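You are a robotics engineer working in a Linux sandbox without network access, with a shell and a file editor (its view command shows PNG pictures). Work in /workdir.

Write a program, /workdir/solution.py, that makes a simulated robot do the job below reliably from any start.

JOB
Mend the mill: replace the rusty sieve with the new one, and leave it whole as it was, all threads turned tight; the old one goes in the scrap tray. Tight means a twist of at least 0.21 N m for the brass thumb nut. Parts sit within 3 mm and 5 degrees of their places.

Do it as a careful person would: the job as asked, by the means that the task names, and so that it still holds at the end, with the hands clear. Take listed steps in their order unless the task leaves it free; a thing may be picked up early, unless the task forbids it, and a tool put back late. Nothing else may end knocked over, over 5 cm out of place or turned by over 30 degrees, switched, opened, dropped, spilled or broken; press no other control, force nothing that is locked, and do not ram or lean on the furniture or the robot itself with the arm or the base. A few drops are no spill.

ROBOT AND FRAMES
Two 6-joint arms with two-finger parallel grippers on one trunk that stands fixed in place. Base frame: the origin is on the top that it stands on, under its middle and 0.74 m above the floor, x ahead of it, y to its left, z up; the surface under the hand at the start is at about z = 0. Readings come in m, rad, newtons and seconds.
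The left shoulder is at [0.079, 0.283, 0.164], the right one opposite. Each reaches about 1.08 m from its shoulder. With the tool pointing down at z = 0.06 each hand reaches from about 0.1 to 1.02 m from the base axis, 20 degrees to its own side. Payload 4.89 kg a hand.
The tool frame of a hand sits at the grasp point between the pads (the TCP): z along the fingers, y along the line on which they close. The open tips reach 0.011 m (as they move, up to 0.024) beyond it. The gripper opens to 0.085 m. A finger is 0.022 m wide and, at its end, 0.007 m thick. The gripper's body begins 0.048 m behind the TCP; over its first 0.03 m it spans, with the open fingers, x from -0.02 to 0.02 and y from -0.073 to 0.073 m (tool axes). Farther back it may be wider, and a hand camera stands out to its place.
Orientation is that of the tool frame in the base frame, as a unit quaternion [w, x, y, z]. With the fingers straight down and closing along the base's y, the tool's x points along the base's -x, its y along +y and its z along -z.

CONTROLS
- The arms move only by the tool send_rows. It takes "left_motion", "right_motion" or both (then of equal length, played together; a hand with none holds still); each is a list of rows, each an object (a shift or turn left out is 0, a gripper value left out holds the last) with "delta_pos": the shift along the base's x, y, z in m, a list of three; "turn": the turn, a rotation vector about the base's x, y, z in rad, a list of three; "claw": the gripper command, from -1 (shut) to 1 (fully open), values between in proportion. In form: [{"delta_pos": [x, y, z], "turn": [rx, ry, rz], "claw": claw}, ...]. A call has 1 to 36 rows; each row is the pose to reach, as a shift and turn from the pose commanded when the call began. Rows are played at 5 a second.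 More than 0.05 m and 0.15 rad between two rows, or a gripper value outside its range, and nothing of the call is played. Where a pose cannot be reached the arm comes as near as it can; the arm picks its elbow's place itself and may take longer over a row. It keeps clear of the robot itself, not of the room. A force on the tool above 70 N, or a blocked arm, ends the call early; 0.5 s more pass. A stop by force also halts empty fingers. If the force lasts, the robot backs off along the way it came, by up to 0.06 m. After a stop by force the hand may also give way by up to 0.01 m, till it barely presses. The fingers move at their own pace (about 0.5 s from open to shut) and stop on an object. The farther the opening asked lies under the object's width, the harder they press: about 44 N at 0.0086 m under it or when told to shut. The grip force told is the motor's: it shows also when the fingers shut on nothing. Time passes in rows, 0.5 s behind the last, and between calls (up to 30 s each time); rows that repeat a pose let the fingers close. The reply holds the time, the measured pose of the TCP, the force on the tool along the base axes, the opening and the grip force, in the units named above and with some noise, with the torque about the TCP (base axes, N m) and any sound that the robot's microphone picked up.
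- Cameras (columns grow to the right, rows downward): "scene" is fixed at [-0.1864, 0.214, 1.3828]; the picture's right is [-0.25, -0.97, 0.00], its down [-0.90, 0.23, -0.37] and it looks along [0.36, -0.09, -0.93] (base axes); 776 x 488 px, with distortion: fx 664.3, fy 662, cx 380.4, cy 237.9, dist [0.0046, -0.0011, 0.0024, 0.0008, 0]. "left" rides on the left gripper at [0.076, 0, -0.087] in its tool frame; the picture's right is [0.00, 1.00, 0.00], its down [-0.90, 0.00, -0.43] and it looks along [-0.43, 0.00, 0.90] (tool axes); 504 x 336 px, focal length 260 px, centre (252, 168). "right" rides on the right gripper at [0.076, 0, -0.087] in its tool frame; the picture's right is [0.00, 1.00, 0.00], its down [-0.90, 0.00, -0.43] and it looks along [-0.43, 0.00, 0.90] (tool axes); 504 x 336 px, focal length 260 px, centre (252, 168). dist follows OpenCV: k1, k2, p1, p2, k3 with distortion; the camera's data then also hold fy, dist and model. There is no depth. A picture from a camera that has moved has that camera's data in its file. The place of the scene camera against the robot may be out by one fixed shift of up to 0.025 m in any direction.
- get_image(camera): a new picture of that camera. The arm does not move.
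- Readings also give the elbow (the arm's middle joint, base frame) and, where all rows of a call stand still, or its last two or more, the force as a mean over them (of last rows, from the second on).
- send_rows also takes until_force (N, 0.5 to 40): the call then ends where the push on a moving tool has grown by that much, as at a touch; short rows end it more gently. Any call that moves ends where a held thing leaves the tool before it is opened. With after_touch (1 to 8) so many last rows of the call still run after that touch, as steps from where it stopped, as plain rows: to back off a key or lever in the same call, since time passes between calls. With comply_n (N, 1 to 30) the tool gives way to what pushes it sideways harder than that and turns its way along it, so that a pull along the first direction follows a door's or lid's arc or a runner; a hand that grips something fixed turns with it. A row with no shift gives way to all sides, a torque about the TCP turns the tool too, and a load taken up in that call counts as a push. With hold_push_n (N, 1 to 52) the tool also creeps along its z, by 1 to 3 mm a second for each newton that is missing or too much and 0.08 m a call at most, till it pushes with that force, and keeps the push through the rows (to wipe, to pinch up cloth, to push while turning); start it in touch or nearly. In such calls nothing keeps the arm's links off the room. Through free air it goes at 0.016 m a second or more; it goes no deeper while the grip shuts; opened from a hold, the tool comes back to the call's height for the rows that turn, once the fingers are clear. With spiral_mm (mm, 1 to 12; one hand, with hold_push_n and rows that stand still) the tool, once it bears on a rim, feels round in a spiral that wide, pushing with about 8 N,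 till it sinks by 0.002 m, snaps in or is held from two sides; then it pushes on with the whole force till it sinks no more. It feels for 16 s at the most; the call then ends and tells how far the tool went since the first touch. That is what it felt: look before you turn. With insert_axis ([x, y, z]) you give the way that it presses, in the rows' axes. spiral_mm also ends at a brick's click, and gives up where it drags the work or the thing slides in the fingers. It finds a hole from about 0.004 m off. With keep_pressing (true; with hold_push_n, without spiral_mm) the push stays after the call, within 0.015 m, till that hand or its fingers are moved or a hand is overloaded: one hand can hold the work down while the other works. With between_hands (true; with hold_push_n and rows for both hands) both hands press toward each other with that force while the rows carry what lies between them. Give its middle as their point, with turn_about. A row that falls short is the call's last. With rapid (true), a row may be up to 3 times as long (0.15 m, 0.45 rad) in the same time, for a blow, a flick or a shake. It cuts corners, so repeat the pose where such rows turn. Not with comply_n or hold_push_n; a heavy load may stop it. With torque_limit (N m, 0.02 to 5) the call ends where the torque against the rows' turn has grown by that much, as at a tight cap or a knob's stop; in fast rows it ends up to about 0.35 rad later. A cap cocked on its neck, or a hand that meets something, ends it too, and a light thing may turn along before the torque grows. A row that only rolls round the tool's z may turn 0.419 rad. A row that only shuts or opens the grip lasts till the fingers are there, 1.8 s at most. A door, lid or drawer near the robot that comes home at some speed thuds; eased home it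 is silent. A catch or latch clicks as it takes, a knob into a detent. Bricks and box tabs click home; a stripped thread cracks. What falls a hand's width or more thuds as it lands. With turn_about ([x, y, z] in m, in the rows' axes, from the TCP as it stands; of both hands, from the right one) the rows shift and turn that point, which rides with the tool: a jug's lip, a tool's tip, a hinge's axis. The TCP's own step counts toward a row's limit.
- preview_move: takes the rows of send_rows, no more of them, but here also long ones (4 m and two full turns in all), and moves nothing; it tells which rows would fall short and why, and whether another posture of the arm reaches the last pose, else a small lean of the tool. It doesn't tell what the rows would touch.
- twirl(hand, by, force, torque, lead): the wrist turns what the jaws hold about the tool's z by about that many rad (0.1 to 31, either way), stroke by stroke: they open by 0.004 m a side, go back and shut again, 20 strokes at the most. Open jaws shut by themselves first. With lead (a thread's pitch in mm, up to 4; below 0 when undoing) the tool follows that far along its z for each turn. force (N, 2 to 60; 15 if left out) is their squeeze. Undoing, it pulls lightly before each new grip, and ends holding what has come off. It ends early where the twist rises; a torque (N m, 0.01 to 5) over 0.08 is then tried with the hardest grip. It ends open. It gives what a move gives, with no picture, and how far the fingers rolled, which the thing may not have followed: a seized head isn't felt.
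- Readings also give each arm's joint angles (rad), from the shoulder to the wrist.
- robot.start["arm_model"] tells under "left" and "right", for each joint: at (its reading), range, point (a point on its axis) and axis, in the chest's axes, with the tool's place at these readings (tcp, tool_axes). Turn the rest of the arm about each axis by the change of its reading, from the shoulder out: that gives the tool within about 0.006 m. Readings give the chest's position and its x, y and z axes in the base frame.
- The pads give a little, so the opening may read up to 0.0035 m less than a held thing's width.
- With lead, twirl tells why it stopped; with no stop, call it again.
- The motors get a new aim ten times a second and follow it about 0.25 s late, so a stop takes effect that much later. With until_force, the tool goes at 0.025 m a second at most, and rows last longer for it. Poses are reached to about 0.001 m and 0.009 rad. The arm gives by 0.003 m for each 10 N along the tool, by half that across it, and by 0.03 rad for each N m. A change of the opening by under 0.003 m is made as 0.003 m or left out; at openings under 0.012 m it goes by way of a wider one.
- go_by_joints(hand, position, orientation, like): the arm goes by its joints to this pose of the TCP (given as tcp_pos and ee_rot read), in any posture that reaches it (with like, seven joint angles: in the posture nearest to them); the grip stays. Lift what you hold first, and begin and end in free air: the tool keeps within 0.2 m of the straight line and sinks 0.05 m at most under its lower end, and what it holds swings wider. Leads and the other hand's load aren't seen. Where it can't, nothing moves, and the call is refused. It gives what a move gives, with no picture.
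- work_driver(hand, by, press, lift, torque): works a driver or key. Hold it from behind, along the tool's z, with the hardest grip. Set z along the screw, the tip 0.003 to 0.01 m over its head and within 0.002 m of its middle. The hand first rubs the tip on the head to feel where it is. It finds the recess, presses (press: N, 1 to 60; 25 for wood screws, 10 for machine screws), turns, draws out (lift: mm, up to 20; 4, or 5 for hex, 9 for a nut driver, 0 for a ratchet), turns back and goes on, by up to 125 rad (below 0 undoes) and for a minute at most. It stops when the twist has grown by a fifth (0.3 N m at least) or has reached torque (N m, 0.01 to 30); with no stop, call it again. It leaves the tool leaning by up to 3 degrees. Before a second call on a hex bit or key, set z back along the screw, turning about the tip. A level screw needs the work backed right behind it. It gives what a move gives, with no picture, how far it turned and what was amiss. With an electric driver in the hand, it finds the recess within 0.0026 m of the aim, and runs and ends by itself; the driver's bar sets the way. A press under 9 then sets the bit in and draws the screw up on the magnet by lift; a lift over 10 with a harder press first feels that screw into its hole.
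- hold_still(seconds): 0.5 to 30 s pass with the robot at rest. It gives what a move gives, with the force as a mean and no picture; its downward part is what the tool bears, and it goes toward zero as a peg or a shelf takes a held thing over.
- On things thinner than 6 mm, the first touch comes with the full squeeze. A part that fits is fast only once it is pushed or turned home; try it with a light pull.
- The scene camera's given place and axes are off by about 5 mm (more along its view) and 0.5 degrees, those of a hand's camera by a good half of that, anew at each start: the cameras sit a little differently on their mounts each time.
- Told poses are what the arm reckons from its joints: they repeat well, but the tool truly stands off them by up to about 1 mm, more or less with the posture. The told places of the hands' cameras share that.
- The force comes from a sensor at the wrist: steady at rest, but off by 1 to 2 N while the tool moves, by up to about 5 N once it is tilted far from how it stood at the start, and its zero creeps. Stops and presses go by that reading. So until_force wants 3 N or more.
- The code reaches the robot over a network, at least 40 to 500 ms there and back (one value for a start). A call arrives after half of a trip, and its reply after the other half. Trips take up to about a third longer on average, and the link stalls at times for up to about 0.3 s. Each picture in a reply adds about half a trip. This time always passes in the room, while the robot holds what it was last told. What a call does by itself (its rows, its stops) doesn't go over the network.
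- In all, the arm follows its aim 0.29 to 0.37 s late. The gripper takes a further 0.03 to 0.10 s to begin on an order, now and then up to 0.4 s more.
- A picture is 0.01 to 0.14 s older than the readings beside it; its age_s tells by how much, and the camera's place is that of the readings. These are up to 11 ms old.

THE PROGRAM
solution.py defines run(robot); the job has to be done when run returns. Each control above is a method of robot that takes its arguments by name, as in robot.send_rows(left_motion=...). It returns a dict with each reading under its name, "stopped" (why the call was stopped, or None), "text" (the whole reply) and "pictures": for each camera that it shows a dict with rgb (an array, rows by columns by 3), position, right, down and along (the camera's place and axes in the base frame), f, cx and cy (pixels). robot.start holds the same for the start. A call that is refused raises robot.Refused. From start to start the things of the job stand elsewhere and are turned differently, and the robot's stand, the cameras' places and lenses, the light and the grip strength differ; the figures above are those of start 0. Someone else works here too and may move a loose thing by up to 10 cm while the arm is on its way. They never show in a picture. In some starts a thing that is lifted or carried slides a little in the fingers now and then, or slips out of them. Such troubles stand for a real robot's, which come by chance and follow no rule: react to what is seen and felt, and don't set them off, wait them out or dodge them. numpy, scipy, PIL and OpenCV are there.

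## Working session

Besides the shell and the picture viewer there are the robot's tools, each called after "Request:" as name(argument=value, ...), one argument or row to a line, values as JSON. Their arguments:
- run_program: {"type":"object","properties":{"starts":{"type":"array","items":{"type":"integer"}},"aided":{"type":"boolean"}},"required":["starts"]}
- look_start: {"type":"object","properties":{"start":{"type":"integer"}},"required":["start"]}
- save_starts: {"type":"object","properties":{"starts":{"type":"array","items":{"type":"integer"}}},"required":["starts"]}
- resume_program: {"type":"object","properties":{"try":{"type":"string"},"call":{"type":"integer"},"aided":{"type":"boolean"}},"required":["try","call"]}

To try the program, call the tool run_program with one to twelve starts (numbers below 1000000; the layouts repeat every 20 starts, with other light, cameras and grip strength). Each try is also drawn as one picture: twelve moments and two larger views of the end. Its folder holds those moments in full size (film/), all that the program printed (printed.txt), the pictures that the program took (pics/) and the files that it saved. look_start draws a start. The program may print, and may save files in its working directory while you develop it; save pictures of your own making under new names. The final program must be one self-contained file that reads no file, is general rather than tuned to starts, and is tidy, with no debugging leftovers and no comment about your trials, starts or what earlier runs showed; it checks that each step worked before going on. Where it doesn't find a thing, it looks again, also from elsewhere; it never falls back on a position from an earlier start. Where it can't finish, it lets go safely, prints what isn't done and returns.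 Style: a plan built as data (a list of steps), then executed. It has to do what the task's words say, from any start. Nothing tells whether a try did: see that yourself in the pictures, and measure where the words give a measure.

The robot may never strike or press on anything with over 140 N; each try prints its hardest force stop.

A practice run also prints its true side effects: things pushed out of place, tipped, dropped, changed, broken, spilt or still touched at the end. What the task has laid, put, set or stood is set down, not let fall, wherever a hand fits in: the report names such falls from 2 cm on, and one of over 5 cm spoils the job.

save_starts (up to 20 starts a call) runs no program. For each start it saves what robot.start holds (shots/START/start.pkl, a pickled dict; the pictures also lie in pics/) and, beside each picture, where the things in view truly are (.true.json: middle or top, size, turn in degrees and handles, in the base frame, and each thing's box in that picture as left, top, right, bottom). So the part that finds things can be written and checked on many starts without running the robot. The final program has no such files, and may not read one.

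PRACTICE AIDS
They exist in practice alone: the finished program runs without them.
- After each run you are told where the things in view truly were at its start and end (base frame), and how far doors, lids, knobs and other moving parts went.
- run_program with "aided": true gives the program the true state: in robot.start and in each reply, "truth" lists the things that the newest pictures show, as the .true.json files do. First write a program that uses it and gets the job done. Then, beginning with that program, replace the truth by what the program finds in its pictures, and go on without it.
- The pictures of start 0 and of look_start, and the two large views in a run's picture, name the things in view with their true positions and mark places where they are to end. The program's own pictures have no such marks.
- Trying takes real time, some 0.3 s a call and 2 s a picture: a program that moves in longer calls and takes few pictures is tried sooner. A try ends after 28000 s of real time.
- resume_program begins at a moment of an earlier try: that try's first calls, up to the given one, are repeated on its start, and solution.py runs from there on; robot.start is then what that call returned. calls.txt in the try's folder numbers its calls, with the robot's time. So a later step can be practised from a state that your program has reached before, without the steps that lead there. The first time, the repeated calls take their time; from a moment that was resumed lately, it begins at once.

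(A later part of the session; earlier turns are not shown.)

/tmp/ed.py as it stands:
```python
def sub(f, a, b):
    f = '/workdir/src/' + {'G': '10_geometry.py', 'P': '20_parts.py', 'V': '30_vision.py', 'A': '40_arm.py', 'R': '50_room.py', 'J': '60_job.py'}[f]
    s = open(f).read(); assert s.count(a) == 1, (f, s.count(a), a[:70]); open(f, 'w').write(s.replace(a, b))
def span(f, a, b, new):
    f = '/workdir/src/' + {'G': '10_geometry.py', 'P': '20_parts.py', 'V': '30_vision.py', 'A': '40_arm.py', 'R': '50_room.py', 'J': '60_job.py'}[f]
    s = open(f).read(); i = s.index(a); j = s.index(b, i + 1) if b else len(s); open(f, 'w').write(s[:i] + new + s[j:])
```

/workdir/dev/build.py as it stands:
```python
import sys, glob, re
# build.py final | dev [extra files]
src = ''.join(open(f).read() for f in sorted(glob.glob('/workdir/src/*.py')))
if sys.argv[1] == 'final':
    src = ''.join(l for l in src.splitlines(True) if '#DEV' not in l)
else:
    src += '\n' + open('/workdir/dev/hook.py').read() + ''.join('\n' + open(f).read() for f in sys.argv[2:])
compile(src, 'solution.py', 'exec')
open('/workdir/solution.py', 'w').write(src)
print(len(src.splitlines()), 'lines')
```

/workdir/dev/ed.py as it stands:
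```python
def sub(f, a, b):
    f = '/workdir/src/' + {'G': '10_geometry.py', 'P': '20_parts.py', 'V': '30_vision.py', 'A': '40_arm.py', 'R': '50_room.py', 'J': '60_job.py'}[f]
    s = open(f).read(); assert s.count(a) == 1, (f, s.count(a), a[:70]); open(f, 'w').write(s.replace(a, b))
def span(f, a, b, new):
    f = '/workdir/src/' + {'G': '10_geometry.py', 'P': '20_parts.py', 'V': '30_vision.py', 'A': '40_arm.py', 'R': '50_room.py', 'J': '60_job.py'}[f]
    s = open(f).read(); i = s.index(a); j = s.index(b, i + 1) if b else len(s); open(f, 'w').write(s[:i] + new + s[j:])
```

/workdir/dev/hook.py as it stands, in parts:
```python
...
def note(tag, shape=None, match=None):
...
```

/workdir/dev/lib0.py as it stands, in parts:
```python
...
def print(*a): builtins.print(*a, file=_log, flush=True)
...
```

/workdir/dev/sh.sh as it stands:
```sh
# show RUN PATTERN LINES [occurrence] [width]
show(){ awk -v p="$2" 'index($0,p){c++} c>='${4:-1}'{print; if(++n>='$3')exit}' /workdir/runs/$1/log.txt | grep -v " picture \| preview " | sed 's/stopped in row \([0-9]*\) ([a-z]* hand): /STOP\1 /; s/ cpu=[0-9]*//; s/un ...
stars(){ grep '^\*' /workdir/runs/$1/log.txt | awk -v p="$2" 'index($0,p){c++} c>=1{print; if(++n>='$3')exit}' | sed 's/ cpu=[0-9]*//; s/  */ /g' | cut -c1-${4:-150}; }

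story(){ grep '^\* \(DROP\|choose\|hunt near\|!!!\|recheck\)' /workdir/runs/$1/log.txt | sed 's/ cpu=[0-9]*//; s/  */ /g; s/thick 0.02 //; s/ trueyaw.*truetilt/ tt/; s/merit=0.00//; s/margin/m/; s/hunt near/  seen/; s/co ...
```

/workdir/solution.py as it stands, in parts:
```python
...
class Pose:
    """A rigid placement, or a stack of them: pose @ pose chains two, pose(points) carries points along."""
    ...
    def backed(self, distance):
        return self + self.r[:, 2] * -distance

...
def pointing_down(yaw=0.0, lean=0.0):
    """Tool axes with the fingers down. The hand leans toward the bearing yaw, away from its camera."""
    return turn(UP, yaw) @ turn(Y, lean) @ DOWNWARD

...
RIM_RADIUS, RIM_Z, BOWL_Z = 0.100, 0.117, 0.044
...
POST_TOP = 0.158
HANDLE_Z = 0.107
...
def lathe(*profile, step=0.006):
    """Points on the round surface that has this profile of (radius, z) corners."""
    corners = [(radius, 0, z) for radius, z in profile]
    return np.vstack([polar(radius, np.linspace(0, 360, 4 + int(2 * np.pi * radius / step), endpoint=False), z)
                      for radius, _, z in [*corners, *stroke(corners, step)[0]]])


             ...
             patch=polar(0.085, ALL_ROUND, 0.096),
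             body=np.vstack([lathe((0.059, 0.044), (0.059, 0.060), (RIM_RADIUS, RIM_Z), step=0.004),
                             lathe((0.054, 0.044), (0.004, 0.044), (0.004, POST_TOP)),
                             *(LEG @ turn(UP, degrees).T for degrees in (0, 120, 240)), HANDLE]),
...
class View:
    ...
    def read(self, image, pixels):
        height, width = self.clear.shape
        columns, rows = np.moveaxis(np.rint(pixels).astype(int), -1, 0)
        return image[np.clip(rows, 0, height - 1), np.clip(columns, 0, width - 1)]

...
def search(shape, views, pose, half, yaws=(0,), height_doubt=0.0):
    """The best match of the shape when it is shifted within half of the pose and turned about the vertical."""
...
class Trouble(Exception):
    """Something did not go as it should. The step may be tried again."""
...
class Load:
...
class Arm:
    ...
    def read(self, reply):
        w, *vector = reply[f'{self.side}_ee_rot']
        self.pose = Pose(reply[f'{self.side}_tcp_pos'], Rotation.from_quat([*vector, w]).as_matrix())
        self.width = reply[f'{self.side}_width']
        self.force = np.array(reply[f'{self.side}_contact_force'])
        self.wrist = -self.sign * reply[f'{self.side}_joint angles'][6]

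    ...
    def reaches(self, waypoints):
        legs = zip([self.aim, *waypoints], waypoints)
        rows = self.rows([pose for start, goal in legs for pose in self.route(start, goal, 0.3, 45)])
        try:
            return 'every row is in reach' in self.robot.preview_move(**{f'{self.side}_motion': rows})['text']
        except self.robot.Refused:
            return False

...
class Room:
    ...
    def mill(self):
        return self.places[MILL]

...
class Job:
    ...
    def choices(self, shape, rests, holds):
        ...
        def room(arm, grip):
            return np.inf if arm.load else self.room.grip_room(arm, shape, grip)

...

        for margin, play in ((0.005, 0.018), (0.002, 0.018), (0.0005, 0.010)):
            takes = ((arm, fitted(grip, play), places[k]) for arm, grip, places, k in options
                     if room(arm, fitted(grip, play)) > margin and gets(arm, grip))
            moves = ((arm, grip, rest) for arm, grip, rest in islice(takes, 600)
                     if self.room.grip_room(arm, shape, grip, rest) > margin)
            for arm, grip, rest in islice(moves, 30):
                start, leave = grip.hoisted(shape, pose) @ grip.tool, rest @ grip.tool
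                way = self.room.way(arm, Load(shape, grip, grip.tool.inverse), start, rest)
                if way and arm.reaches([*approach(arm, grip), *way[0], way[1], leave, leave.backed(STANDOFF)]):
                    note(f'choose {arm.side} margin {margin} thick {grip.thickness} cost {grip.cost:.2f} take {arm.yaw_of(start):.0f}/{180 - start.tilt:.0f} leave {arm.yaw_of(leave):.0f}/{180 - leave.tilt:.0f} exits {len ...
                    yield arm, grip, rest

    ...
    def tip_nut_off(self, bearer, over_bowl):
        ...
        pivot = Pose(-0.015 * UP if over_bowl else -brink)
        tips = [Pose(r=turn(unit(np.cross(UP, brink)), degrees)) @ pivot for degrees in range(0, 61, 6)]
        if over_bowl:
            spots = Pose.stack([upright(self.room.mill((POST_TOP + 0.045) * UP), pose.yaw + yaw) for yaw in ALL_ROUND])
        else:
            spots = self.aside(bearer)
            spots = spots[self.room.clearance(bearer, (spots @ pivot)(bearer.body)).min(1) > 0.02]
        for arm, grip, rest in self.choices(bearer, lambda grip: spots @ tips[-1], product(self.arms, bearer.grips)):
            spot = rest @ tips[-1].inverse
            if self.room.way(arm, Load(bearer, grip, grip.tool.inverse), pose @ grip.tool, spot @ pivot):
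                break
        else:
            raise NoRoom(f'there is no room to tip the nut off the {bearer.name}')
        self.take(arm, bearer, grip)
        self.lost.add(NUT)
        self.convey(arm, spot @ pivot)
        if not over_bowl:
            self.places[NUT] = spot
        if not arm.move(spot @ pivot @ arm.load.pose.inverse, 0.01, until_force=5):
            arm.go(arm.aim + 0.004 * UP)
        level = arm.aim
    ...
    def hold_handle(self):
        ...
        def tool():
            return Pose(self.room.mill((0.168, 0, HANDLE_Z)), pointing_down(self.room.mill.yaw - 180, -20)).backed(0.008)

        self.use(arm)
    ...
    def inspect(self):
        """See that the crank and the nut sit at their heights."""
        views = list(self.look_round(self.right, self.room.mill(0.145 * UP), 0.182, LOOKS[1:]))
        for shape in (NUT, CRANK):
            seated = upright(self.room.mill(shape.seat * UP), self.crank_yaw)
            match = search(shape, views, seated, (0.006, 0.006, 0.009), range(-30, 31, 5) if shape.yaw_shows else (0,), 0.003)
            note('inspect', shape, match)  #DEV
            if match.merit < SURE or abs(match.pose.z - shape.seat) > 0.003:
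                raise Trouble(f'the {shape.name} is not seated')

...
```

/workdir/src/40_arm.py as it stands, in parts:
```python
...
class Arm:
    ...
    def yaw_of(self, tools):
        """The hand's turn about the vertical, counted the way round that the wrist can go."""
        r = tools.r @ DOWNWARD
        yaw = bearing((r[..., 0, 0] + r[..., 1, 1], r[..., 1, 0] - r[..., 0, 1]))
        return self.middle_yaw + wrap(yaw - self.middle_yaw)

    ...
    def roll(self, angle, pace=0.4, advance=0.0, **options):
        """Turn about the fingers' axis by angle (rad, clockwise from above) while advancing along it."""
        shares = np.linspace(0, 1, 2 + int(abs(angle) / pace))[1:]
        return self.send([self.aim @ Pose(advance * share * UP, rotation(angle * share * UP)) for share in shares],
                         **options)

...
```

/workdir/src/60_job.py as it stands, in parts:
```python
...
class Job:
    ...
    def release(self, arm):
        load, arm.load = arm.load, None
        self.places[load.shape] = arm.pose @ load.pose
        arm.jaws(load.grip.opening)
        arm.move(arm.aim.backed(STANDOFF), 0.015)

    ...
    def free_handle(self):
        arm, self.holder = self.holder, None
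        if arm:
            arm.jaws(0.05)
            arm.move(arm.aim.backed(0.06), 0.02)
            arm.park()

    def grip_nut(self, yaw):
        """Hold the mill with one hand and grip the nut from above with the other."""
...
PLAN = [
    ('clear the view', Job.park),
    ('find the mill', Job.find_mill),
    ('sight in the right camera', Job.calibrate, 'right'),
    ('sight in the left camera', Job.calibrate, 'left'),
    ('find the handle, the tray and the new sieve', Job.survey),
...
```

Request:
run_program(
  starts=[98,99,100,101,102,103,104,105],
  aided=true,
)

```text
start 98: the program ran to its end; ended at 1303 s after 619 calls; force stops 0; side effects: none; picture: runs/031_start98/film.png
truly, at the start (base frame, m): vegetable mill bowl middle [0.309, 0.036, 0.085], turned -88.0 degrees; mill crank middle [0.286, -0.005, 0.114], turned -88.0 degrees; brass thumb nut middle [0.286, 0.012, 0.146], turned -88.0 degrees; rusty sieve middle [0.286, 0.012, 0.06], turned -88.0 degrees; scrap top [0.268, -0.214, 0.016], turned -88.0 degrees; cheese mill presser middle [0.875, -0.35, 0.352], slid to -0.0 (shut 0.0, open 0.038); leaflet middle [0.645, -0.037, 0.133], turned -90.0 degrees; cheese mill lid middle [0.896, -0.35, 0.383], turned to -0.0 degrees (shut 0.0, open 100.0); cheese mill crank middle [0.892, -0.345, 0.28], turned to -0.0 degrees (shut 0.0, open 360.0); mill board middle [0.346, 0.014, 0.006], turned -88.0 degrees; cheese mill middle [0.885, -0.338, 0.245], turned 90.0 degrees
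truly, at the end (base frame, m): vegetable mill bowl middle [0.309, 0.036, 0.085], turned -88.0 degrees; new sieve middle [0.287, 0.011, 0.06], turned -88.0 degrees; mill crank middle [0.288, -0.005, 0.114], turned -85.0 degrees; brass thumb nut middle [0.286, 0.011, 0.146], turned 61.0 degrees; rusty sieve middle [0.269, -0.216, 0.028], turned -87.0 degrees; scrap top [0.268, -0.214, 0.016], turned -88.0 degrees; scrap tray middle [0.268, -0.214, 0.021], turned -88.0 degrees
truly, parts that move: cheese mill presser slides from 0 (shut) to 38 (open) mm: -0 at the start, -0 to -0 on the way, -0 at the end; cheese mill lid turns from 0 (shut) to 100 (open) degrees: -0 at the start, -0 to -0 on the way, -0 at the end; cheese mill crank turns from 0 (shut) to 360 (open) degrees: -0 at the start, -0 to -0 on the way, -0 at the end; nutcracker lever turns from 0 (shut) to 77 (open) degrees: 0 at the start, 0 to 0 on the way, 0 at the end
put the rusty sieve in the scrap tray: the rusty sieve slipped out of the fingers
put the rusty sieve in the scrap tray: the rusty sieve slipped out of the fingers
put the crank back: the crank slipped out of the fingers
put the thumb nut on the post: the thumb nut slipped out of the fingers
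The mill is mended.

start 99: the program ran to its end; ended at 1068 s after 520 calls; force stops 0; side effects: none; picture: runs/031_start99/film.png
truly, at the start (base frame, m): vegetable mill bowl middle [0.26, 0.049, 0.085], turned -91.0 degrees; new sieve middle [0.193, 0.216, 0.024], turned -91.0 degrees; mill crank middle [0.236, 0.008, 0.114], turned -91.0 degrees; brass thumb nut middle [0.236, 0.025, 0.146], turned -91.0 degrees; rusty sieve middle [0.236, 0.025, 0.06], turned -91.0 degrees; scrap top [0.209, -0.199, 0.016], turned -91.0 degrees; leaflet middle [0.593, -0.018, 0.133], turned -92.0 degrees; spinner crank middle [0.895, 0.058, 0.282], turned to -0.0 degrees (shut 0.0, open 360.0); mill board middle [0.296, 0.025, 0.006], turned -91.0 degrees
truly, at the end (base frame, m): vegetable mill bowl middle [0.258, 0.049, 0.085], turned -92.0 degrees; new sieve middle [0.234, 0.026, 0.06], turned -92.0 degrees; mill crank middle [0.232, 0.01, 0.114], turned -93.0 degrees; brass thumb nut middle [0.233, 0.026, 0.146], turned 40.0 degrees; rusty sieve middle [0.21, -0.202, 0.028], turned -91.0 degrees; nutcracker lever middle [0.807, -0.465, 0.286], turned to 0.0 degrees (shut 0.0, open 77.0); cheese mill middle [0.835, -0.288, 0.245], turned 90.0 degrees
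truly, parts that move: spinner crank turns from 0 (shut) to 360 (open) degrees: -0 at the start, -0 to -0 on the way, -0 at the end; nutcracker lever turns from 0 (shut) to 77 (open) degrees: 0 at the start, 0 to 0 on the way, 0 at the end; cheese mill crank turns from 0 (shut) to 360 (open) degrees: -0 at the start, -0 to -0 on the way, -0 at the end
unscrew the thumb nut: the thumb nut slipped out of the fingers
put the crank back: the crank slipped out of the fingers
put the thumb nut on the post: the thumb nut is not where it was expected
The mill is mended.

start 100: the program ran to its end; ended at 911 s after 442 calls; force stops 0; side effects: none; picture: runs/031_start100/film.png
truly, at the start (base frame, m): vegetable mill bowl middle [0.265, 0.042, 0.085], turned -87.0 degrees; new sieve middle [0.188, 0.205, 0.024], turned -87.0 degrees; mill crank middle [0.243, 0.001, 0.114], turned -87.0 degrees; brass thumb nut middle [0.242, 0.018, 0.146], turned -87.0 degrees; rusty sieve middle [0.242, 0.018, 0.06], turned -87.0 degrees; scrap top [0.227, -0.208, 0.016], turned -87.0 degrees; leaflet middle [0.609, 0.019, 0.133], turned -89.0 degrees; spinner lid middle [0.897, 0.01, 0.243], turned to -0.0 degrees (shut 0.0, open 95.0)
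truly, at the end (base frame, m): vegetable mill bowl middle [0.263, 0.043, 0.085], turned -88.0 degrees; new sieve middle [0.241, 0.018, 0.06], turned -88.0 degrees; mill crank middle [0.241, 0.002, 0.114], turned -87.0 degrees; brass thumb nut middle [0.24, 0.018, 0.146], turned -20.0 degrees; rusty sieve middle [0.23, -0.21, 0.028], turned -87.0 degrees; scrap top [0.227, -0.208, 0.016], turned -87.0 degrees; nutcracker lever middle [0.807, -0.465, 0.286], turned to 0.0 degrees (shut 0.0, open 77.0); scrap tray middle [0.227, -0.208, 0.021], turned -87.0 degrees; cheese mill middle [0.835, -0.288, 0.245], turned 90.0 degrees
truly, parts that move: spinner lid turns from 0 (shut) to 95 (open) degrees: -0 at the start, -0 to -0 on the way, -0 at the end; nutcracker lever turns from 0 (shut) to 77 (open) degrees: 0 at the start, 0 to 0 on the way, 0 at the end; cheese mill crank turns from 0 (shut) to 360 (open) degrees: -0 at the start, -0 to -0 on the way, -0 at the end
lay the crank aside: the crank slipped out of the fingers
put the crank back: the crank is not where it was expected
put the thumb nut on the post: the thumb nut slipped out of the fingers
The mill is mended.

start 101: the program ran to its end; ended at 1615 s after 723 calls; force stops 0; side effects: none; picture: runs/031_start101/film.png
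truly, at the start (base frame, m): vegetable mill bowl middle [0.259, 0.058, 0.085], turned -90.0 degrees; new sieve middle [0.19, 0.224, 0.024], turned -90.0 degrees; mill crank middle [0.235, 0.017, 0.114], turned -90.0 degrees; brass thumb nut middle [0.235, 0.034, 0.146], turned -90.0 degrees; rusty sieve middle [0.235, 0.034, 0.06], turned -90.0 degrees; scrap top [0.21, -0.191, 0.016], turned -90.0 degrees; cheese mill middle [0.835, -0.288, 0.245], turned 90.0 degrees; leaflet middle [0.601, 0.077, 0.133], turned -92.0 degrees; cheese dish middle [0.835, -0.2, 0.14], turned 90.0 degrees; spinner lid middle [0.897, 0.01, 0.243], turned to -0.0 degrees (shut 0.0, open 95.0); spinner crank middle [0.895, 0.058, 0.282], turned to -0.0 degrees (shut 0.0, open 360.0); salad spinner middle [0.887, 0.01, 0.174], turned 90.0 degrees; spinner basket middle [0.895, 0.01, 0.164], turned to -0.0 degrees (shut 0.0, open 360.0); mill board middle [0.295, 0.034, 0.006], turned -90.0 degrees; scrap tray middle [0.21, -0.191, 0.021], turned -90.0 degrees
truly, at the end (base frame, m): vegetable mill bowl middle [0.26, 0.058, 0.085], turned -89.0 degrees; new sieve middle [0.237, 0.034, 0.06], turned -89.0 degrees; mill crank middle [0.237, 0.017, 0.114], turned -88.0 degrees; brass thumb nut middle [0.236, 0.033, 0.146], turned -142.0 degrees; rusty sieve middle [0.216, -0.194, 0.028], turned 5.0 degrees; scrap top [0.21, -0.191, 0.016], turned -90.0 degrees; nutcracker lever middle [0.807, -0.465, 0.286], turned to 0.0 degrees (shut 0.0, open 77.0); cheese mill middle [0.835, -0.288, 0.245], turned 90.0 degrees
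truly, parts that move: spinner lid turns from 0 (shut) to 95 (open) degrees: -0 at the start, -0 to -0 on the way, -0 at the end; spinner crank turns from 0 (shut) to 360 (open) degrees: -0 at the start, -0 to -0 on the way, -0 at the end; spinner basket turns from 0 (shut) to 360 (open) degrees: -0 at the start, -0 to -0 on the way, -0 at the end; nutcracker lever turns from 0 (shut) to 77 (open) degrees: 0 at the start, 0 to 0 on the way, 0 at the end
unscrew the thumb nut: the thumb nut slipped out of the fingers
lay the thumb nut aside: there is no way for the crank
put the rusty sieve in the scrap tray: the rusty sieve slipped out of the fingers
The mill is mended.

start 102: the program ran to its end; ended at 943 s after 392 calls; force stops 0; side effects: none; picture: runs/031_start102/film.png
truly, at the start (base frame, m): vegetable mill bowl middle [0.317, 0.02, 0.085], turned -88.0 degrees; new sieve middle [0.242, 0.183, 0.024], turned -88.0 degrees; mill crank middle [0.294, -0.022, 0.114], turned -88.0 degrees; brass thumb nut middle [0.294, -0.005, 0.146], turned -88.0 degrees; rusty sieve middle [0.294, -0.005, 0.06], turned -88.0 degrees; scrap top [0.277, -0.231, 0.016], turned -88.0 degrees; leaflet middle [0.655, -0.02, 0.133], turned -90.0 degrees; cheese mill middle [0.885, -0.338, 0.245], turned 90.0 degrees; mill board middle [0.354, -0.003, 0.006], turned -88.0 degrees
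truly, at the end (base frame, m): vegetable mill bowl middle [0.316, 0.021, 0.085], turned -90.0 degrees; new sieve middle [0.291, -0.004, 0.06], turned -97.0 degrees; mill crank middle [0.292, -0.02, 0.114], turned -89.0 degrees; brass thumb nut middle [0.292, -0.003, 0.146], turned 36.0 degrees; rusty sieve middle [0.279, -0.234, 0.028], turned -84.0 degrees; scrap top [0.277, -0.231, 0.016], turned -88.0 degrees; scrap tray middle [0.277, -0.231, 0.021], turned -88.0 degrees
unscrew the thumb nut: the thumb nut slipped out of the fingers
seat the new sieve: the new sieve slipped out of the fingers
The mill is mended.

start 103: the program ran to its end; ended at 912 s after 423 calls; force stops 0; side effects: none; picture: runs/031_start103/film.png
truly, at the start (base frame, m): vegetable mill bowl middle [0.266, 0.085, 0.085], turned -91.0 degrees; new sieve middle [0.199, 0.252, 0.024], turned -91.0 degrees; mill crank middle [0.242, 0.045, 0.114], turned -91.0 degrees; brass thumb nut middle [0.242, 0.062, 0.146], turned -91.0 degrees; rusty sieve middle [0.242, 0.062, 0.06], turned -91.0 degrees; leaflet middle [0.599, 0.015, 0.133], turned -89.0 degrees
truly, at the end (base frame, m): vegetable mill bowl middle [0.266, 0.085, 0.085], turned -91.0 degrees; new sieve middle [0.243, 0.062, 0.06], turned -91.0 degrees; mill crank middle [0.242, 0.045, 0.114], turned -90.0 degrees; brass thumb nut middle [0.242, 0.062, 0.146], turned -6.0 degrees; nutcracker lever middle [0.807, -0.465, 0.286], turned to 0.0 degrees (shut 0.0, open 77.0); cheese mill middle [0.835, -0.288, 0.245], turned 90.0 degrees
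truly, parts that move: nutcracker lever turns from 0 (shut) to 77 (open) degrees: 0 at the start, 0 to 0 on the way, 0 at the end
lay the crank aside: the crank slipped out of the fingers
put the rusty sieve in the scrap tray: the rusty sieve slipped out of the fingers
The mill is mended.

start 104: the program ran to its end; ended at 915 s after 449 calls; force stops 0; side effects: none; picture: runs/031_start104/film.png
truly, at the start (base frame, m): vegetable mill bowl middle [0.266, 0.062, 0.085], turned -89.0 degrees; new sieve middle [0.194, 0.226, 0.024], turned -89.0 degrees; mill crank middle [0.243, 0.02, 0.114], turned -89.0 degrees; brass thumb nut middle [0.243, 0.037, 0.146], turned -89.0 degrees; rusty sieve middle [0.243, 0.037, 0.06], turned -89.0 degrees; scrap top [0.222, -0.188, 0.016], turned -89.0 degrees; cheese mill middle [0.835, -0.288, 0.245], turned 90.0 degrees; leaflet middle [0.594, 0.041, 0.133], turned -91.0 degrees; cheese dish middle [0.835, -0.2, 0.14], turned 90.0 degrees; nutcracker lever middle [0.807, -0.465, 0.286], turned to 0.0 degrees (shut 0.0, open 77.0); spinner lid middle [0.897, 0.01, 0.243], turned to -0.0 degrees (shut 0.0, open 95.0)
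truly, at the end (base frame, m): vegetable mill bowl middle [0.264, 0.063, 0.085], turned -91.0 degrees; new sieve middle [0.24, 0.04, 0.06], turned -97.0 degrees; mill crank middle [0.241, 0.024, 0.114], turned -88.0 degrees; brass thumb nut middle [0.24, 0.04, 0.146], turned 2.0 degrees; rusty sieve middle [0.223, -0.19, 0.028], turned -83.0 degrees; scrap top [0.222, -0.188, 0.016], turned -89.0 degrees; nutcracker lever middle [0.807, -0.465, 0.286], turned to 0.0 degrees (shut 0.0, open 77.0); cheese mill middle [0.835, -0.288, 0.245], turned 90.0 degrees
truly, parts that move: nutcracker lever turns from 0 (shut) to 77 (open) degrees: 0 at the start, 0 to 0 on the way, 0 at the end; spinner lid turns from 0 (shut) to 95 (open) degrees: -0 at the start, -0 to -0 on the way, -0 at the end; cheese mill crank turns from 0 (shut) to 360 (open) degrees: -0 at the start, -0 to -0 on the way, -0 at the end
seat the new sieve: the new sieve slipped out of the fingers
put the crank back: the crank slipped out of the fingers
The mill is mended.

start 105: the program ran to its end; ended at 1506 s after 727 calls; force stops 0; side effects: none; picture: runs/031_start105/film.png
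truly, at the start (base frame, m): vegetable mill bowl middle [0.267, 0.079, 0.085], turned -91.0 degrees; new sieve middle [0.202, 0.247, 0.024], turned -91.0 degrees; mill crank middle [0.242, 0.039, 0.114], turned -91.0 degrees; brass thumb nut middle [0.242, 0.056, 0.146], turned -91.0 degrees; rusty sieve middle [0.242, 0.056, 0.06], turned -91.0 degrees; scrap top [0.212, -0.168, 0.016], turned -91.0 degrees; leaflet middle [0.599, 0.098, 0.133], turned -89.0 degrees
truly, at the end (base frame, m): vegetable mill bowl middle [0.267, 0.08, 0.085], turned -91.0 degrees; new sieve middle [0.243, 0.056, 0.06], turned -102.0 degrees; mill crank middle [0.242, 0.04, 0.114], turned -92.0 degrees; brass thumb nut middle [0.243, 0.056, 0.146], turned -149.0 degrees; rusty sieve middle [0.215, -0.171, 0.028], turned -91.0 degrees; scrap top [0.212, -0.168, 0.016], turned -91.0 degrees; nutcracker lever middle [0.807, -0.465, 0.286], turned to 0.0 degrees (shut 0.0, open 77.0); cheese mill middle [0.835, -0.288, 0.245], turned 90.0 degrees
truly, parts that move: nutcracker lever turns from 0 (shut) to 77 (open) degrees: 0 at the start, 0 to 0 on the way, 0 at the end; cheese mill crank turns from 0 (shut) to 360 (open) degrees: -0 at the start, -0 to -0 on the way, -0 at the end
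unscrew the thumb nut: the thumb nut slipped out of the fingers
lay the thumb nut aside: the left hand was held up on its way
seat the new sieve: the new sieve slipped out of the fingers
The mill is mended.
```

```bash
cd /workdir; . dev/sh.sh; n=$(grep -n "no way for the crank" runs/031_start101/log.txt | head -1 | cut -d: -f1); sed -n "$((n-32)),$((n+3))p" runs/031_start101/log.txt | grep -v " picture \| preview " | sed 's/stopped in row \([0-9]*\) ([a-z]* hand): /STOP\1 /; s/ cpu=[0-9]*//; s/until_force/uf/; s/  */ /g' | cut -c1-150; echo; n=$(grep -n "held up on its way" runs/031_start105/log.txt | head -1 | cut -d: -f1); sed -n "$((n-14)),$((n+3))p" runs/031_start105/log.txt | grep -v " picture \| preview " | sed 's/stopped in row \([0-9]*\) ([a-z]* hand): /STOP\1 /; s/ cpu=[0-9]*//; s/until_force/uf/; s/  */ /g' | cut -c1-170
```

```text
#258 [551] r [271.5 38. 214.6] yaw=-105/0 w=85.1 F=[-0.2, 0.5, 0.7] Mz=0.0 
#259 [553] r [271.7 38.4 194.4] yaw=-105/0 w=85.1 F=[0.0, 0.3, 0.0] Mz=-0.02 {'uf': 6} 
#262 [555] r [271.5 38.2 215.1] yaw=-105/0 w=85.1 F=[-0.5, 0.5, -0.4] Mz=0.0 
#263 [559] r [2.247e+02 2.000e-01 2.213e+02] yaw=15/0 w=85.1 F=[-0.3, 0.6, -0.3] Mz=0.01 
#266 [563] r [293.3 -18.5 221.6] yaw=135/0 w=85.1 F=[0.1, 0.6, 0.6] Mz=0.0 
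* hunt near thumb nut p=[264.8 10.8 72.2] yaw=136.3 tilt=179.6 merit=0.69 ERR=[2.8 0.8 0.7] trueyaw=41.0 truetilt=179
* ===== lay the thumb nut aside
* choose right margin 0.005 thick 0.02 cost 0.30 take 105/30 leave 84/38 exits 1 crank p=[ 386.5 -158.5 61.1] yaw=-137.2 tilt=60.0 merit=0.00
#270 [596] r [230.7 58.9 215. ] yaw=105/30 w=38.3 F=[0.6, -1.5, -0.2] Mz=0.03 
* confirm crank p=[237.9 35. 54. ] yaw=-86.5 tilt=0.0 merit=0.89 ERR=[ 1.9 1. -0. ] trueyaw=-87.0 truetilt=1
#272 [598] r [229.7 59.8 215.1] yaw=109/30 w=38.3 F=[0.6, -1.6, -0.3] Mz=0.02 
#273 [602] r [229.9 59.9 149.1] yaw=109/30 w=38.3 F=[0.2, -1.3, 0.1] Mz=0.06 {'uf': 6} 
* confirm crank p=[237.7 35.6 54. ] yaw=-86.4 tilt=0.0 merit=0.81 ERR=[ 1.8 1.7 -0. ] trueyaw=-87.0 truetilt=1
#275 [603] r [228.6 60.1 149.3] yaw=109/30 w=38.3 F=[0.0, -1.0, -0.1] Mz=0.07 
#276 [606] r [235.8 41.7 114.3] yaw=109/30 w=38.3 F=[-0.1, -0.9, -0.5] Mz=0.07 {'uf': 5} 
#277 [608] r [235.4 41.5 114.2] yaw=109/30 w=18.5 F=[0.3, -1.2, 0.2] Mz=0.04 
* confirm crank p=[238.9 34.9 54. ] yaw=-93.5 tilt=0.0 merit=0.87 ERR=[ 1.9 0.9 -0. ] trueyaw=-93.0 truetilt=0
#279 [615] r [235.5 41.2 246.3] yaw=109/30 w=18.5 F=[-0.1, -0.9, -2.1] Mz=0.06 {'uf': 5} 
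* held [ 0.3 0.4 -1.1] crank p=[239.4 35.1 185. ] yaw=-93.2 tilt=0.0 merit=0.74 ERR=[ 2.4 1.1 -1. ] trueyaw=-93.0 truetilt=0
#281 [618] r [ 375.9 -122.5 246.1] yaw=82/30 w=18.5 F=[0.2, -1.2, -2.6] Mz=0.0 
#282 [626] r [ 376.3 -122.7 75.2] yaw=82/30 w=18.5 F=[0.3, -1.0, -2.0] Mz=0.0 {'uf': 5} 
#283 [631] r [ 405.2 -203. 97.5] yaw=89/35 w=18.5 F=[-0.3, 2.2, 0.3] Mz=0.05 {'uf': 8} 
#284 [634] r [ 404.6 -203.4 127.2] yaw=90/35 w=18.5 F=[0.0, 2.2, -0.7] Mz=0.06 
#285 [637] r [ 375.9 -122.9 155. ] yaw=82/30 w=18.5 F=[0.4, -0.9, -1.3] Mz=-0.02 
* choose right margin 0.005 thick 0.02 cost 0.30 take 82/30 leave 75/30 exits 1 crank p=[394.9 -61.9 12. ] yaw=-119.8 tilt=0.0 merit=0.00
* !!!!! lay the thumb nut aside: there is no way for the crank
* choose right margin 0.005 thick 0.02 cost 0.30 take 82/30 leave 75/30 exits 1 crank p=[394.9 -61.9 12. ] yaw=-119.8 tilt=0.0 merit=0.00
#288 [642] r [ 376.3 -122.7 72.3] yaw=82/30 w=18.5 F=[0.0, -0.9, -1.1] Mz=0.04 {'uf': 4} STOP23 the force on the tool change 
#289 [644] r [ 376.3 -122.7 72.5] yaw=82/30 w=38.0 F=[0.2, -1.3, -0.2] Mz=0.01 

* confirm crank p=[243. 57.8 54. ] yaw=-90.9 tilt=0.0 merit=0.84 ERR=[-0.3 1.8 -0. ] trueyaw=-90.0 truetilt=1
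#337 [714] l [224.6 76.7 215.1] yaw=-46/30 w=38.4 F=[-0.6, 2.1, -1.1] Mz=-0.07 
#338 [717] l [224.8 77.2 148.8] yaw=-46/30 w=38.4 F=[-0.9, 2.4, -0.5] Mz=-0.06 {'uf': 6} 
* confirm crank p=[243.1 57.1 54. ] yaw=-92.3 tilt=0.0 merit=0.50 ERR=[-0.6 1.1 -0. ] trueyaw=-90.0 truetilt=1
#340 [719] l [225.9 76. 148.5] yaw=-47/30 w=38.4 F=[-0.8, 1.9, -0.6] Mz=-0.03 
#341 [721] l [239.1 61.3 114. ] yaw=-47/30 w=38.4 F=[-1.0, 2.0, 0.2] Mz=-0.03 {'uf': 5} 
#342 [722] l [239.1 61.3 114.1] yaw=-47/30 w=19.9 F=[-1.1, 2.0, 0.4] Mz=-0.06 
* confirm crank p=[243.8 57.1 54. ] yaw=-92.3 tilt=0.0 merit=0.49 ERR=[ 0.1 1.1 -0. ] trueyaw=-91.0 truetilt=1
#344 [729] l [239. 61.5 246.5] yaw=-47/30 w=19.9 F=[-1.3, 1.9, -3.3] Mz=-0.04 {'uf': 5} 
* held [-0.1 1.1 -0.1] crank p=[243.5 58.5 186.3] yaw=-89.7 tilt=0.1 merit=0.53 ERR=[-0.3 2.4 0.3] trueyaw=-91.0 truetilt=1
#346 [732] l [302.2 314.9 245.7] yaw=-18/30 w=19.9 F=[-0.9, 1.4, -2.1] Mz=-0.06 
* !!!!! lay the thumb nut aside: the left hand was held up on its way
```

```bash
cd /workdir && . dev/sh.sh; grep -A1 "^346 " runs/031_start105/calls.txt | cut -c1-300; grep -n "^#346" runs/031_start105/log.txt | cut -c1-400; stars 031_start105 "lay the thumb nut aside" 22 140; grep -n "def send_rows" -A22 dev/hook.py | head -40
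```

```text
346 731.6 s send_rows
347 731.7 s preview_move
321:#346 [732] l [302.2 314.9 245.7] yaw=-18/30 w=19.9 F=[-0.9, 1.4, -2.1] Mz=-0.06   
* ===== lay the thumb nut aside
* choose left margin 0.005 thick 0.02 cost 0.40 take -46/30 leave -21/32 exits 1 crank p=[341.3 327.7 61.1] yaw=-80.5 tilt=60.0 merit=0.00
* confirm crank p=[243. 57.8 54. ] yaw=-90.9 tilt=0.0 merit=0.84 ERR=[-0.3 1.8 -0. ] trueyaw=-90.0 truetilt=1
* confirm crank p=[243.1 57.1 54. ] yaw=-92.3 tilt=0.0 merit=0.50 ERR=[-0.6 1.1 -0. ] trueyaw=-90.0 truetilt=1
* confirm crank p=[243.8 57.1 54. ] yaw=-92.3 tilt=0.0 merit=0.49 ERR=[ 0.1 1.1 -0. ] trueyaw=-91.0 truetilt=1
* held [-0.1 1.1 -0.1] crank p=[243.5 58.5 186.3] yaw=-89.7 tilt=0.1 merit=0.53 ERR=[-0.3 2.4 0.3] trueyaw=-91.0 truetilt=1
* !!!!! lay the thumb nut aside: the left hand was held up on its way
* choose left margin 0.005 thick 0.02 cost 0.40 take -18/30 leave 44/30 exits 1 crank p=[362.5 314.6 12. ] yaw=-1.5 tilt=0.0 merit=0.00
* confirm crank p=[363.5 315.3 12. ] yaw=-0.6 tilt=0.0 merit=0.77 ERR=[0.4 1.1 0. ] trueyaw=0.0 truetilt=0
* mill mill p=[243.3 55.8 0. ] yaw=43.7 tilt=0.0 merit=0.94 ERR=[0.4 0.1 0. ] trueyaw=-91.0 truetilt=0
* hunt far thumb nut p=[381.8 214.5 117.6] yaw=-133.8 tilt=50.3 merit=0.27 ERR=[ -11.6 -117.9 101.1] trueyaw=80.0 truetilt=180
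* hunt far thumb nut p=[463.4 -35.3 146.5] yaw=-76.6 tilt=66.7 merit=-0.17 ERR=[ 81. -371.7 127.9] trueyaw=80.0 truetilt=180
* hunt far thumb nut p=[391. 339.3 30. ] yaw=-38.7 tilt=179.2 merit=0.76 ERR=[ 1. 1.5 -0.5] trueyaw=80.0 truetilt=180
* hunt near thumb nut p=[390.5 339.5 30.1] yaw=-82.3 tilt=178.7 merit=0.81 ERR=[ 0.6 1.4 -0.4] trueyaw=80.0 truetilt=180
* recheck crank p=[362.7 315.6 12. ] yaw=-0.2 tilt=0.0 merit=1.01 ERR=[-0.3 1.6 0. ] trueyaw=0.0 truetilt=0
* recheck new sieve p=[201.4 248. 12. ] yaw=0.0 tilt=0.0 merit=1.12 ERR=[-0.6 1. 0. ] trueyaw=-91.0 truetilt=0
* choose left margin 0.002 thick 0.032 cost 1.00 take 37/61 leave 89/50 exits 3 thumb nut p=[402.3 -13.4 24.4] yaw=9.7 tilt=70.0 merit=0.00
* confirm thumb nut p=[390.4 339.2 30.1] yaw=-82.3 tilt=178.8 merit=0.93 ERR=[ 0.4 1.1 -0.4] trueyaw=80.0 truetilt=180
* confirm thumb nut p=[389.9 338.7 30.5] yaw=-82.3 tilt=178.6 merit=0.89 ERR=[-0.1 0.5 -0. ] trueyaw=80.0 truetilt=180
* confirm thumb nut p=[390. 338.5 30.6] yaw=-82.3 tilt=178.7 merit=0.73 ERR=[0.9 0.3 0.1] trueyaw=80.0 truetilt=180
* held [1. 2.9 5.4] thumb nut p=[390.7 390.8 208.8] yaw=-82.3 tilt=178.7 merit=0.88 ERR=[1.7 3.6 5.3] trueyaw=80.0 truetilt=180
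* hunt far thumb nut p=[401.2 -15.8 11.8] yaw=-93.7 tilt=5.2 merit=0.88 ERR=[-0.1 -1. -0.7] trueyaw=-138.0 truetilt=0
```

```bash
cd /workdir && grep -l -i "crack[^e]" runs/0[23]*/log.txt | head -3; grep -h "twirl" runs/031_*/log.txt | cut -c1-330 | head -4; python3 - <<'E'
import sys; sys.path.insert(0,'dev')
from ed import *
sub('J',"""            spot = rest @ tips[-1].inverse
            if self.room.way(arm, Load(bearer, grip, grip.tool.inverse), pose @ grip.tool, spot @ pivot):
                break
""","""            spot = rest @ tips[-1].inverse
            way = self.room.way(arm, Load(bearer, grip, grip.tool.inverse), pose @ grip.tool, spot @ pivot)
            if way and arm.reaches([way[1], spot @ pivot @ grip.tool]):
                break
""")
sub('J',"""                way = self.room.way(arm, Load(shape, grip, grip.tool.inverse), start, rest)
""","""                way = self.room.way(arm, arm.load or Load(shape, grip, grip.tool.inverse), start, rest)
""")
sub('J',"""            return Pose(self.room.mill((0.168, 0, HANDLE_Z)), pointing_down(self.room.mill.yaw - 180, -20)).backed(0.008)
""","""            return (self.room.mill @ Pose((0.168, 0, HANDLE_Z), pointing_down(180, -20))).backed(0.008)
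""")
sub('J',"""            match = search(shape, views, seated, (0.006, 0.006, 0.009), range(-30, 31, 5) if shape.yaw_shows else (0,), 0.003)
""","""            yaws = range(-30, 31, 5) if shape.yaw_shows else (0,)
            match = search(shape, views, seated, (0.006, 0.006, 0.009), yaws, height_doubt=0.003)
""")
sub('J',"""LOOKS[1:]))
""","""LOOKS[1:]))
        if not views:
            raise Trouble('the mill can not be looked at')
""")
sub('P',"lathe((0.059, 0.044), (0.059, 0.060)","lathe((0.059, BOWL_Z), (0.059, 0.060)")
sub('P',"lathe((0.054, 0.044), (0.004, 0.044), (0.004, POST_TOP))","lathe((0.054, BOWL_Z), (0.004, BOWL_Z), (0.004, POST_TOP))")
E
python3 dev/build.py final && awk 'length>120{print FILENAME": "FNR": "length}' solution.py; python3 - <<'E'
import ast,re,collections
s=open('/workdir/solution.py').read(); t=ast.parse(s)
names=collections.Counter(re.findall(r'[A-Za-z_]\w*',re.sub(r'#.*','',s)))
defs=set()
for n in ast.walk(t):
    if isinstance(n,(ast.FunctionDef,ast.ClassDef)): defs.add(n.name)
    elif isinstance(n,ast.Name) and isinstance(n.ctx,ast.Store): defs.add(n.id)
    elif isinstance(n,ast.Attribute) and isinstance(n.ctx,ast.Store): defs.add(n.attr)
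    elif isinstance(n,ast.alias): defs.add(n.asname or n.name)
    elif isinstance(n,ast.arg): defs.add(n.arg)
print([d for d in defs if names[d]<2])
E
```

```text
1677 lines
['__matmul__', '__post_init__', '__call__', '__getitem__', '__add__']
```

```bash
cd /workdir && grep -h -i "twirl\|rose to" runs/031_start9[89]/log.txt | cut -c1-400 | head -4; grep -h -B3 -A3 "rose to" runs/031_start98/log.txt | cut -c1-300 | tail -8; grep -c . dev/hook.py; grep -n "twirl" dev/hook.py | cut -c1-200; grep -oh "heard: .*" runs/03*/log.txt | sort | uniq -c | sort -rn | head; grep -n "DEV\|note(\|Spy" solution.py | head
```

```text
#602 [1270] r [286.1  11.5 167.4] yaw=77/0 w=47.2 F=[-0.6, -0.9, -0.7] Mz=0.01 {'hand': 'right', 'by': 3.0, 'force': 30, 'torque': 0.33, 'lead': 1.25} the twist at the wrist rose to the torque asked for fingers rolled: 0.122 strokes: 2
#503 [1036] r [232.8  25.5 166. ] yaw=87/0 w=47.1 F=[-0.5, -0.3, 0.3] Mz=-0.05 {'hand': 'right', 'by': 3.0, 'force': 30, 'torque': 0.33, 'lead': 1.25} the twist at the wrist rose to the torque asked for fingers rolled: 0.0 strokes: 2
#599 [1252] r [287.1  11.1 167.8] yaw=-165/0 w=41.6 F=[-0.7, -1.1, -0.6] Mz=0.0   
#600 [1254] r [287.   11.5 168. ] yaw=-165/0 w=31.7 F=[-0.9, -0.2, -0.4] Mz=0.0   
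#601 [1257] r [286.3  11.5 167.5] yaw=86/0 w=30.7 F=[-2.1, 0.3, -0.3] Mz=-0.17 {'torque_limit': 0.15} stopped in row 11 (right hand): the torque grew by the amoun 
#602 [1270] r [286.1  11.5 167.4] yaw=77/0 w=47.2 F=[-0.6, -0.9, -0.7] Mz=0.01 {'hand': 'right', 'by': 3.0, 'force': 30, 'torque': 0.33, 'lead': 1.25} the twist at the wrist rose to the torque asked for fingers rolled: 0.122 strokes: 2
#603 [1272] r [286.1  11.5 167.4] yaw=77/0 w=50.2 F=[-0.6, -1.3, -0.5] Mz=0.01   
#604 [1274] r [285.8  11.  207.3] yaw=77/0 w=50.2 F=[-0.9, -0.7, -0.5] Mz=0.0   
#605 [1275] l [402.7 136.6 113.9] yaw=-133/20 w=49.5 F=[-0.1, 0.7, -1.9] Mz=0.04   
49
     25 heard: thud
```

```bash
cd /workdir; grep -h "torque_limit" runs/031_*/log.txt | grep stopped | cut -c1-110; grep -h "rose to" runs/031_*/log.txt | sed 's/{.*}//' | cut -c1-170
```

```text
#424 [864] r [240.1  18.2 166.9] yaw=90/0 w=30.7 F=[-0.1, -0.9, 0.5] Mz=-0.28 {'torque_limit': 0.15} stopped i
#705 [1570] r [237.   33.4 167.3] yaw=89/0 w=30.7 F=[-0.2, 1.2, 0.4] Mz=-0.23 {'torque_limit': 0.15} stopped i
#374 [892] r [291.7  -3.5 166.5] yaw=90/0 w=31.1 F=[-0.1, 0.3, 0.0] Mz=-0.18 {'torque_limit': 0.15} stopped in
#405 [865] r [242.4  60.6 167.1] yaw=105/0 w=30.7 F=[0.1, -0.5, 1.3] Mz=-0.26 {'torque_limit': 0.15} stopped i
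#431 [871] r [240.3  40.2 167.2] yaw=86/0 w=30.8 F=[0.4, 1.3, -0.4] Mz=-0.23 {'torque_limit': 0.15} stopped in
#709 [1464] r [242.8  55.3 167.1] yaw=87/0 w=30.8 F=[0.1, 0.6, 0.3] Mz=-0.14 {'torque_limit': 0.15} stopped in
#601 [1257] r [286.3  11.5 167.5] yaw=86/0 w=30.7 F=[-2.1, 0.3, -0.3] Mz=-0.17 {'torque_limit': 0.15} stopped 
#502 [1023] r [233.2  25.6 166.1] yaw=92/0 w=30.8 F=[-0.9, 1.1, -0.4] Mz=-0.3 {'torque_limit': 0.15} stopped i
#425 [877] r [239.8  18.2 166.7] yaw=87/0 w=47.3 F=[0.8, -0.6, 0.3] Mz=0.0  the twist at the wrist rose to the torque asked for fingers rolled: 0.0 strokes: 2
#706 [1582] r [236.8  33.2 167.3] yaw=84/0 w=47.2 F=[0.0, 0.5, 0.8] Mz=0.02  the twist at the wrist rose to the torque asked for fingers rolled: 0.0 strokes: 2
#375 [905] r [291.5  -3.4 166.5] yaw=82/0 w=47.3 F=[0.0, 0.4, 0.2] Mz=0.01  the twist at the wrist rose to the torque asked for fingers rolled: 0.0 strokes: 2
#406 [877] r [242.3  60.4 167. ] yaw=99/0 w=47.3 F=[0.4, -0.8, 0.7] Mz=0.02  the twist at the wrist rose to the torque asked for fingers rolled: 0.0 strokes: 2
#432 [883] r [240.3  40.3 167.1] yaw=78/0 w=47.2 F=[0.1, 1.0, -0.6] Mz=-0.03  the twist at the wrist rose to the torque asked for fingers rolled: 0.0 strokes: 2
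#710 [1476] r [242.6  55.1 167.1] yaw=77/0 w=47.3 F=[0.3, -0.4, 0.3] Mz=0.02  the twist at the wrist rose to the torque asked for fingers rolled: 0.0 strokes: 2
#602 [1270] r [286.1  11.5 167.4] yaw=77/0 w=47.2 F=[-0.6, -0.9, -0.7] Mz=0.01  the twist at the wrist rose to the torque asked for fingers rolled: 0.122 strokes: 2
#503 [1036] r [232.8  25.5 166. ] yaw=87/0 w=47.1 F=[-0.5, -0.3, 0.3] Mz=-0.05  the twist at the wrist rose to the torque asked for fingers rolled: 0.0 strokes: 2
```

```bash
cd /workdir && cat > dev/torque.py <<'E'
# ---- dev: measure the twist at which the tightened nut gives
def _measure(job):
    arm = job.grip_nut(0)
    sign = 1 if job.robot.calls % 2 else -1
    for k in range(14):
        arm.roll(sign * 0.012); r = job.robot.hold_still(seconds=0.6)
        note(f"TWIST {sign} yaw {arm.yaw_of(arm.pose):.1f} Mz {r[arm.side + '_moment'][2]:.3f}")
    job.release(arm); job.free_handle()
PLAN[-1:] = [('measure', _measure), PLAN[-1]]
E
python3 dev/build.py dev dev/torque.py; sed -n 1,49p dev/hook.py | grep -n "getattr\|def " | head
```

```text
1760 lines
6:def _say(*a): _b.print(*a, file=_log, flush=True)
7:def _true(shape):
13:def note(tag, shape=None, match=None):
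22:def spy_on(job): _S['job'] = job
24:    def __init__(s, robot):
26:    def __getattr__(s, name):
27:        def call(**k):
29:            try: r = getattr(s.r, name)(**k)
34:                job = _S['job']; arm = getattr(job, cam, None)
```

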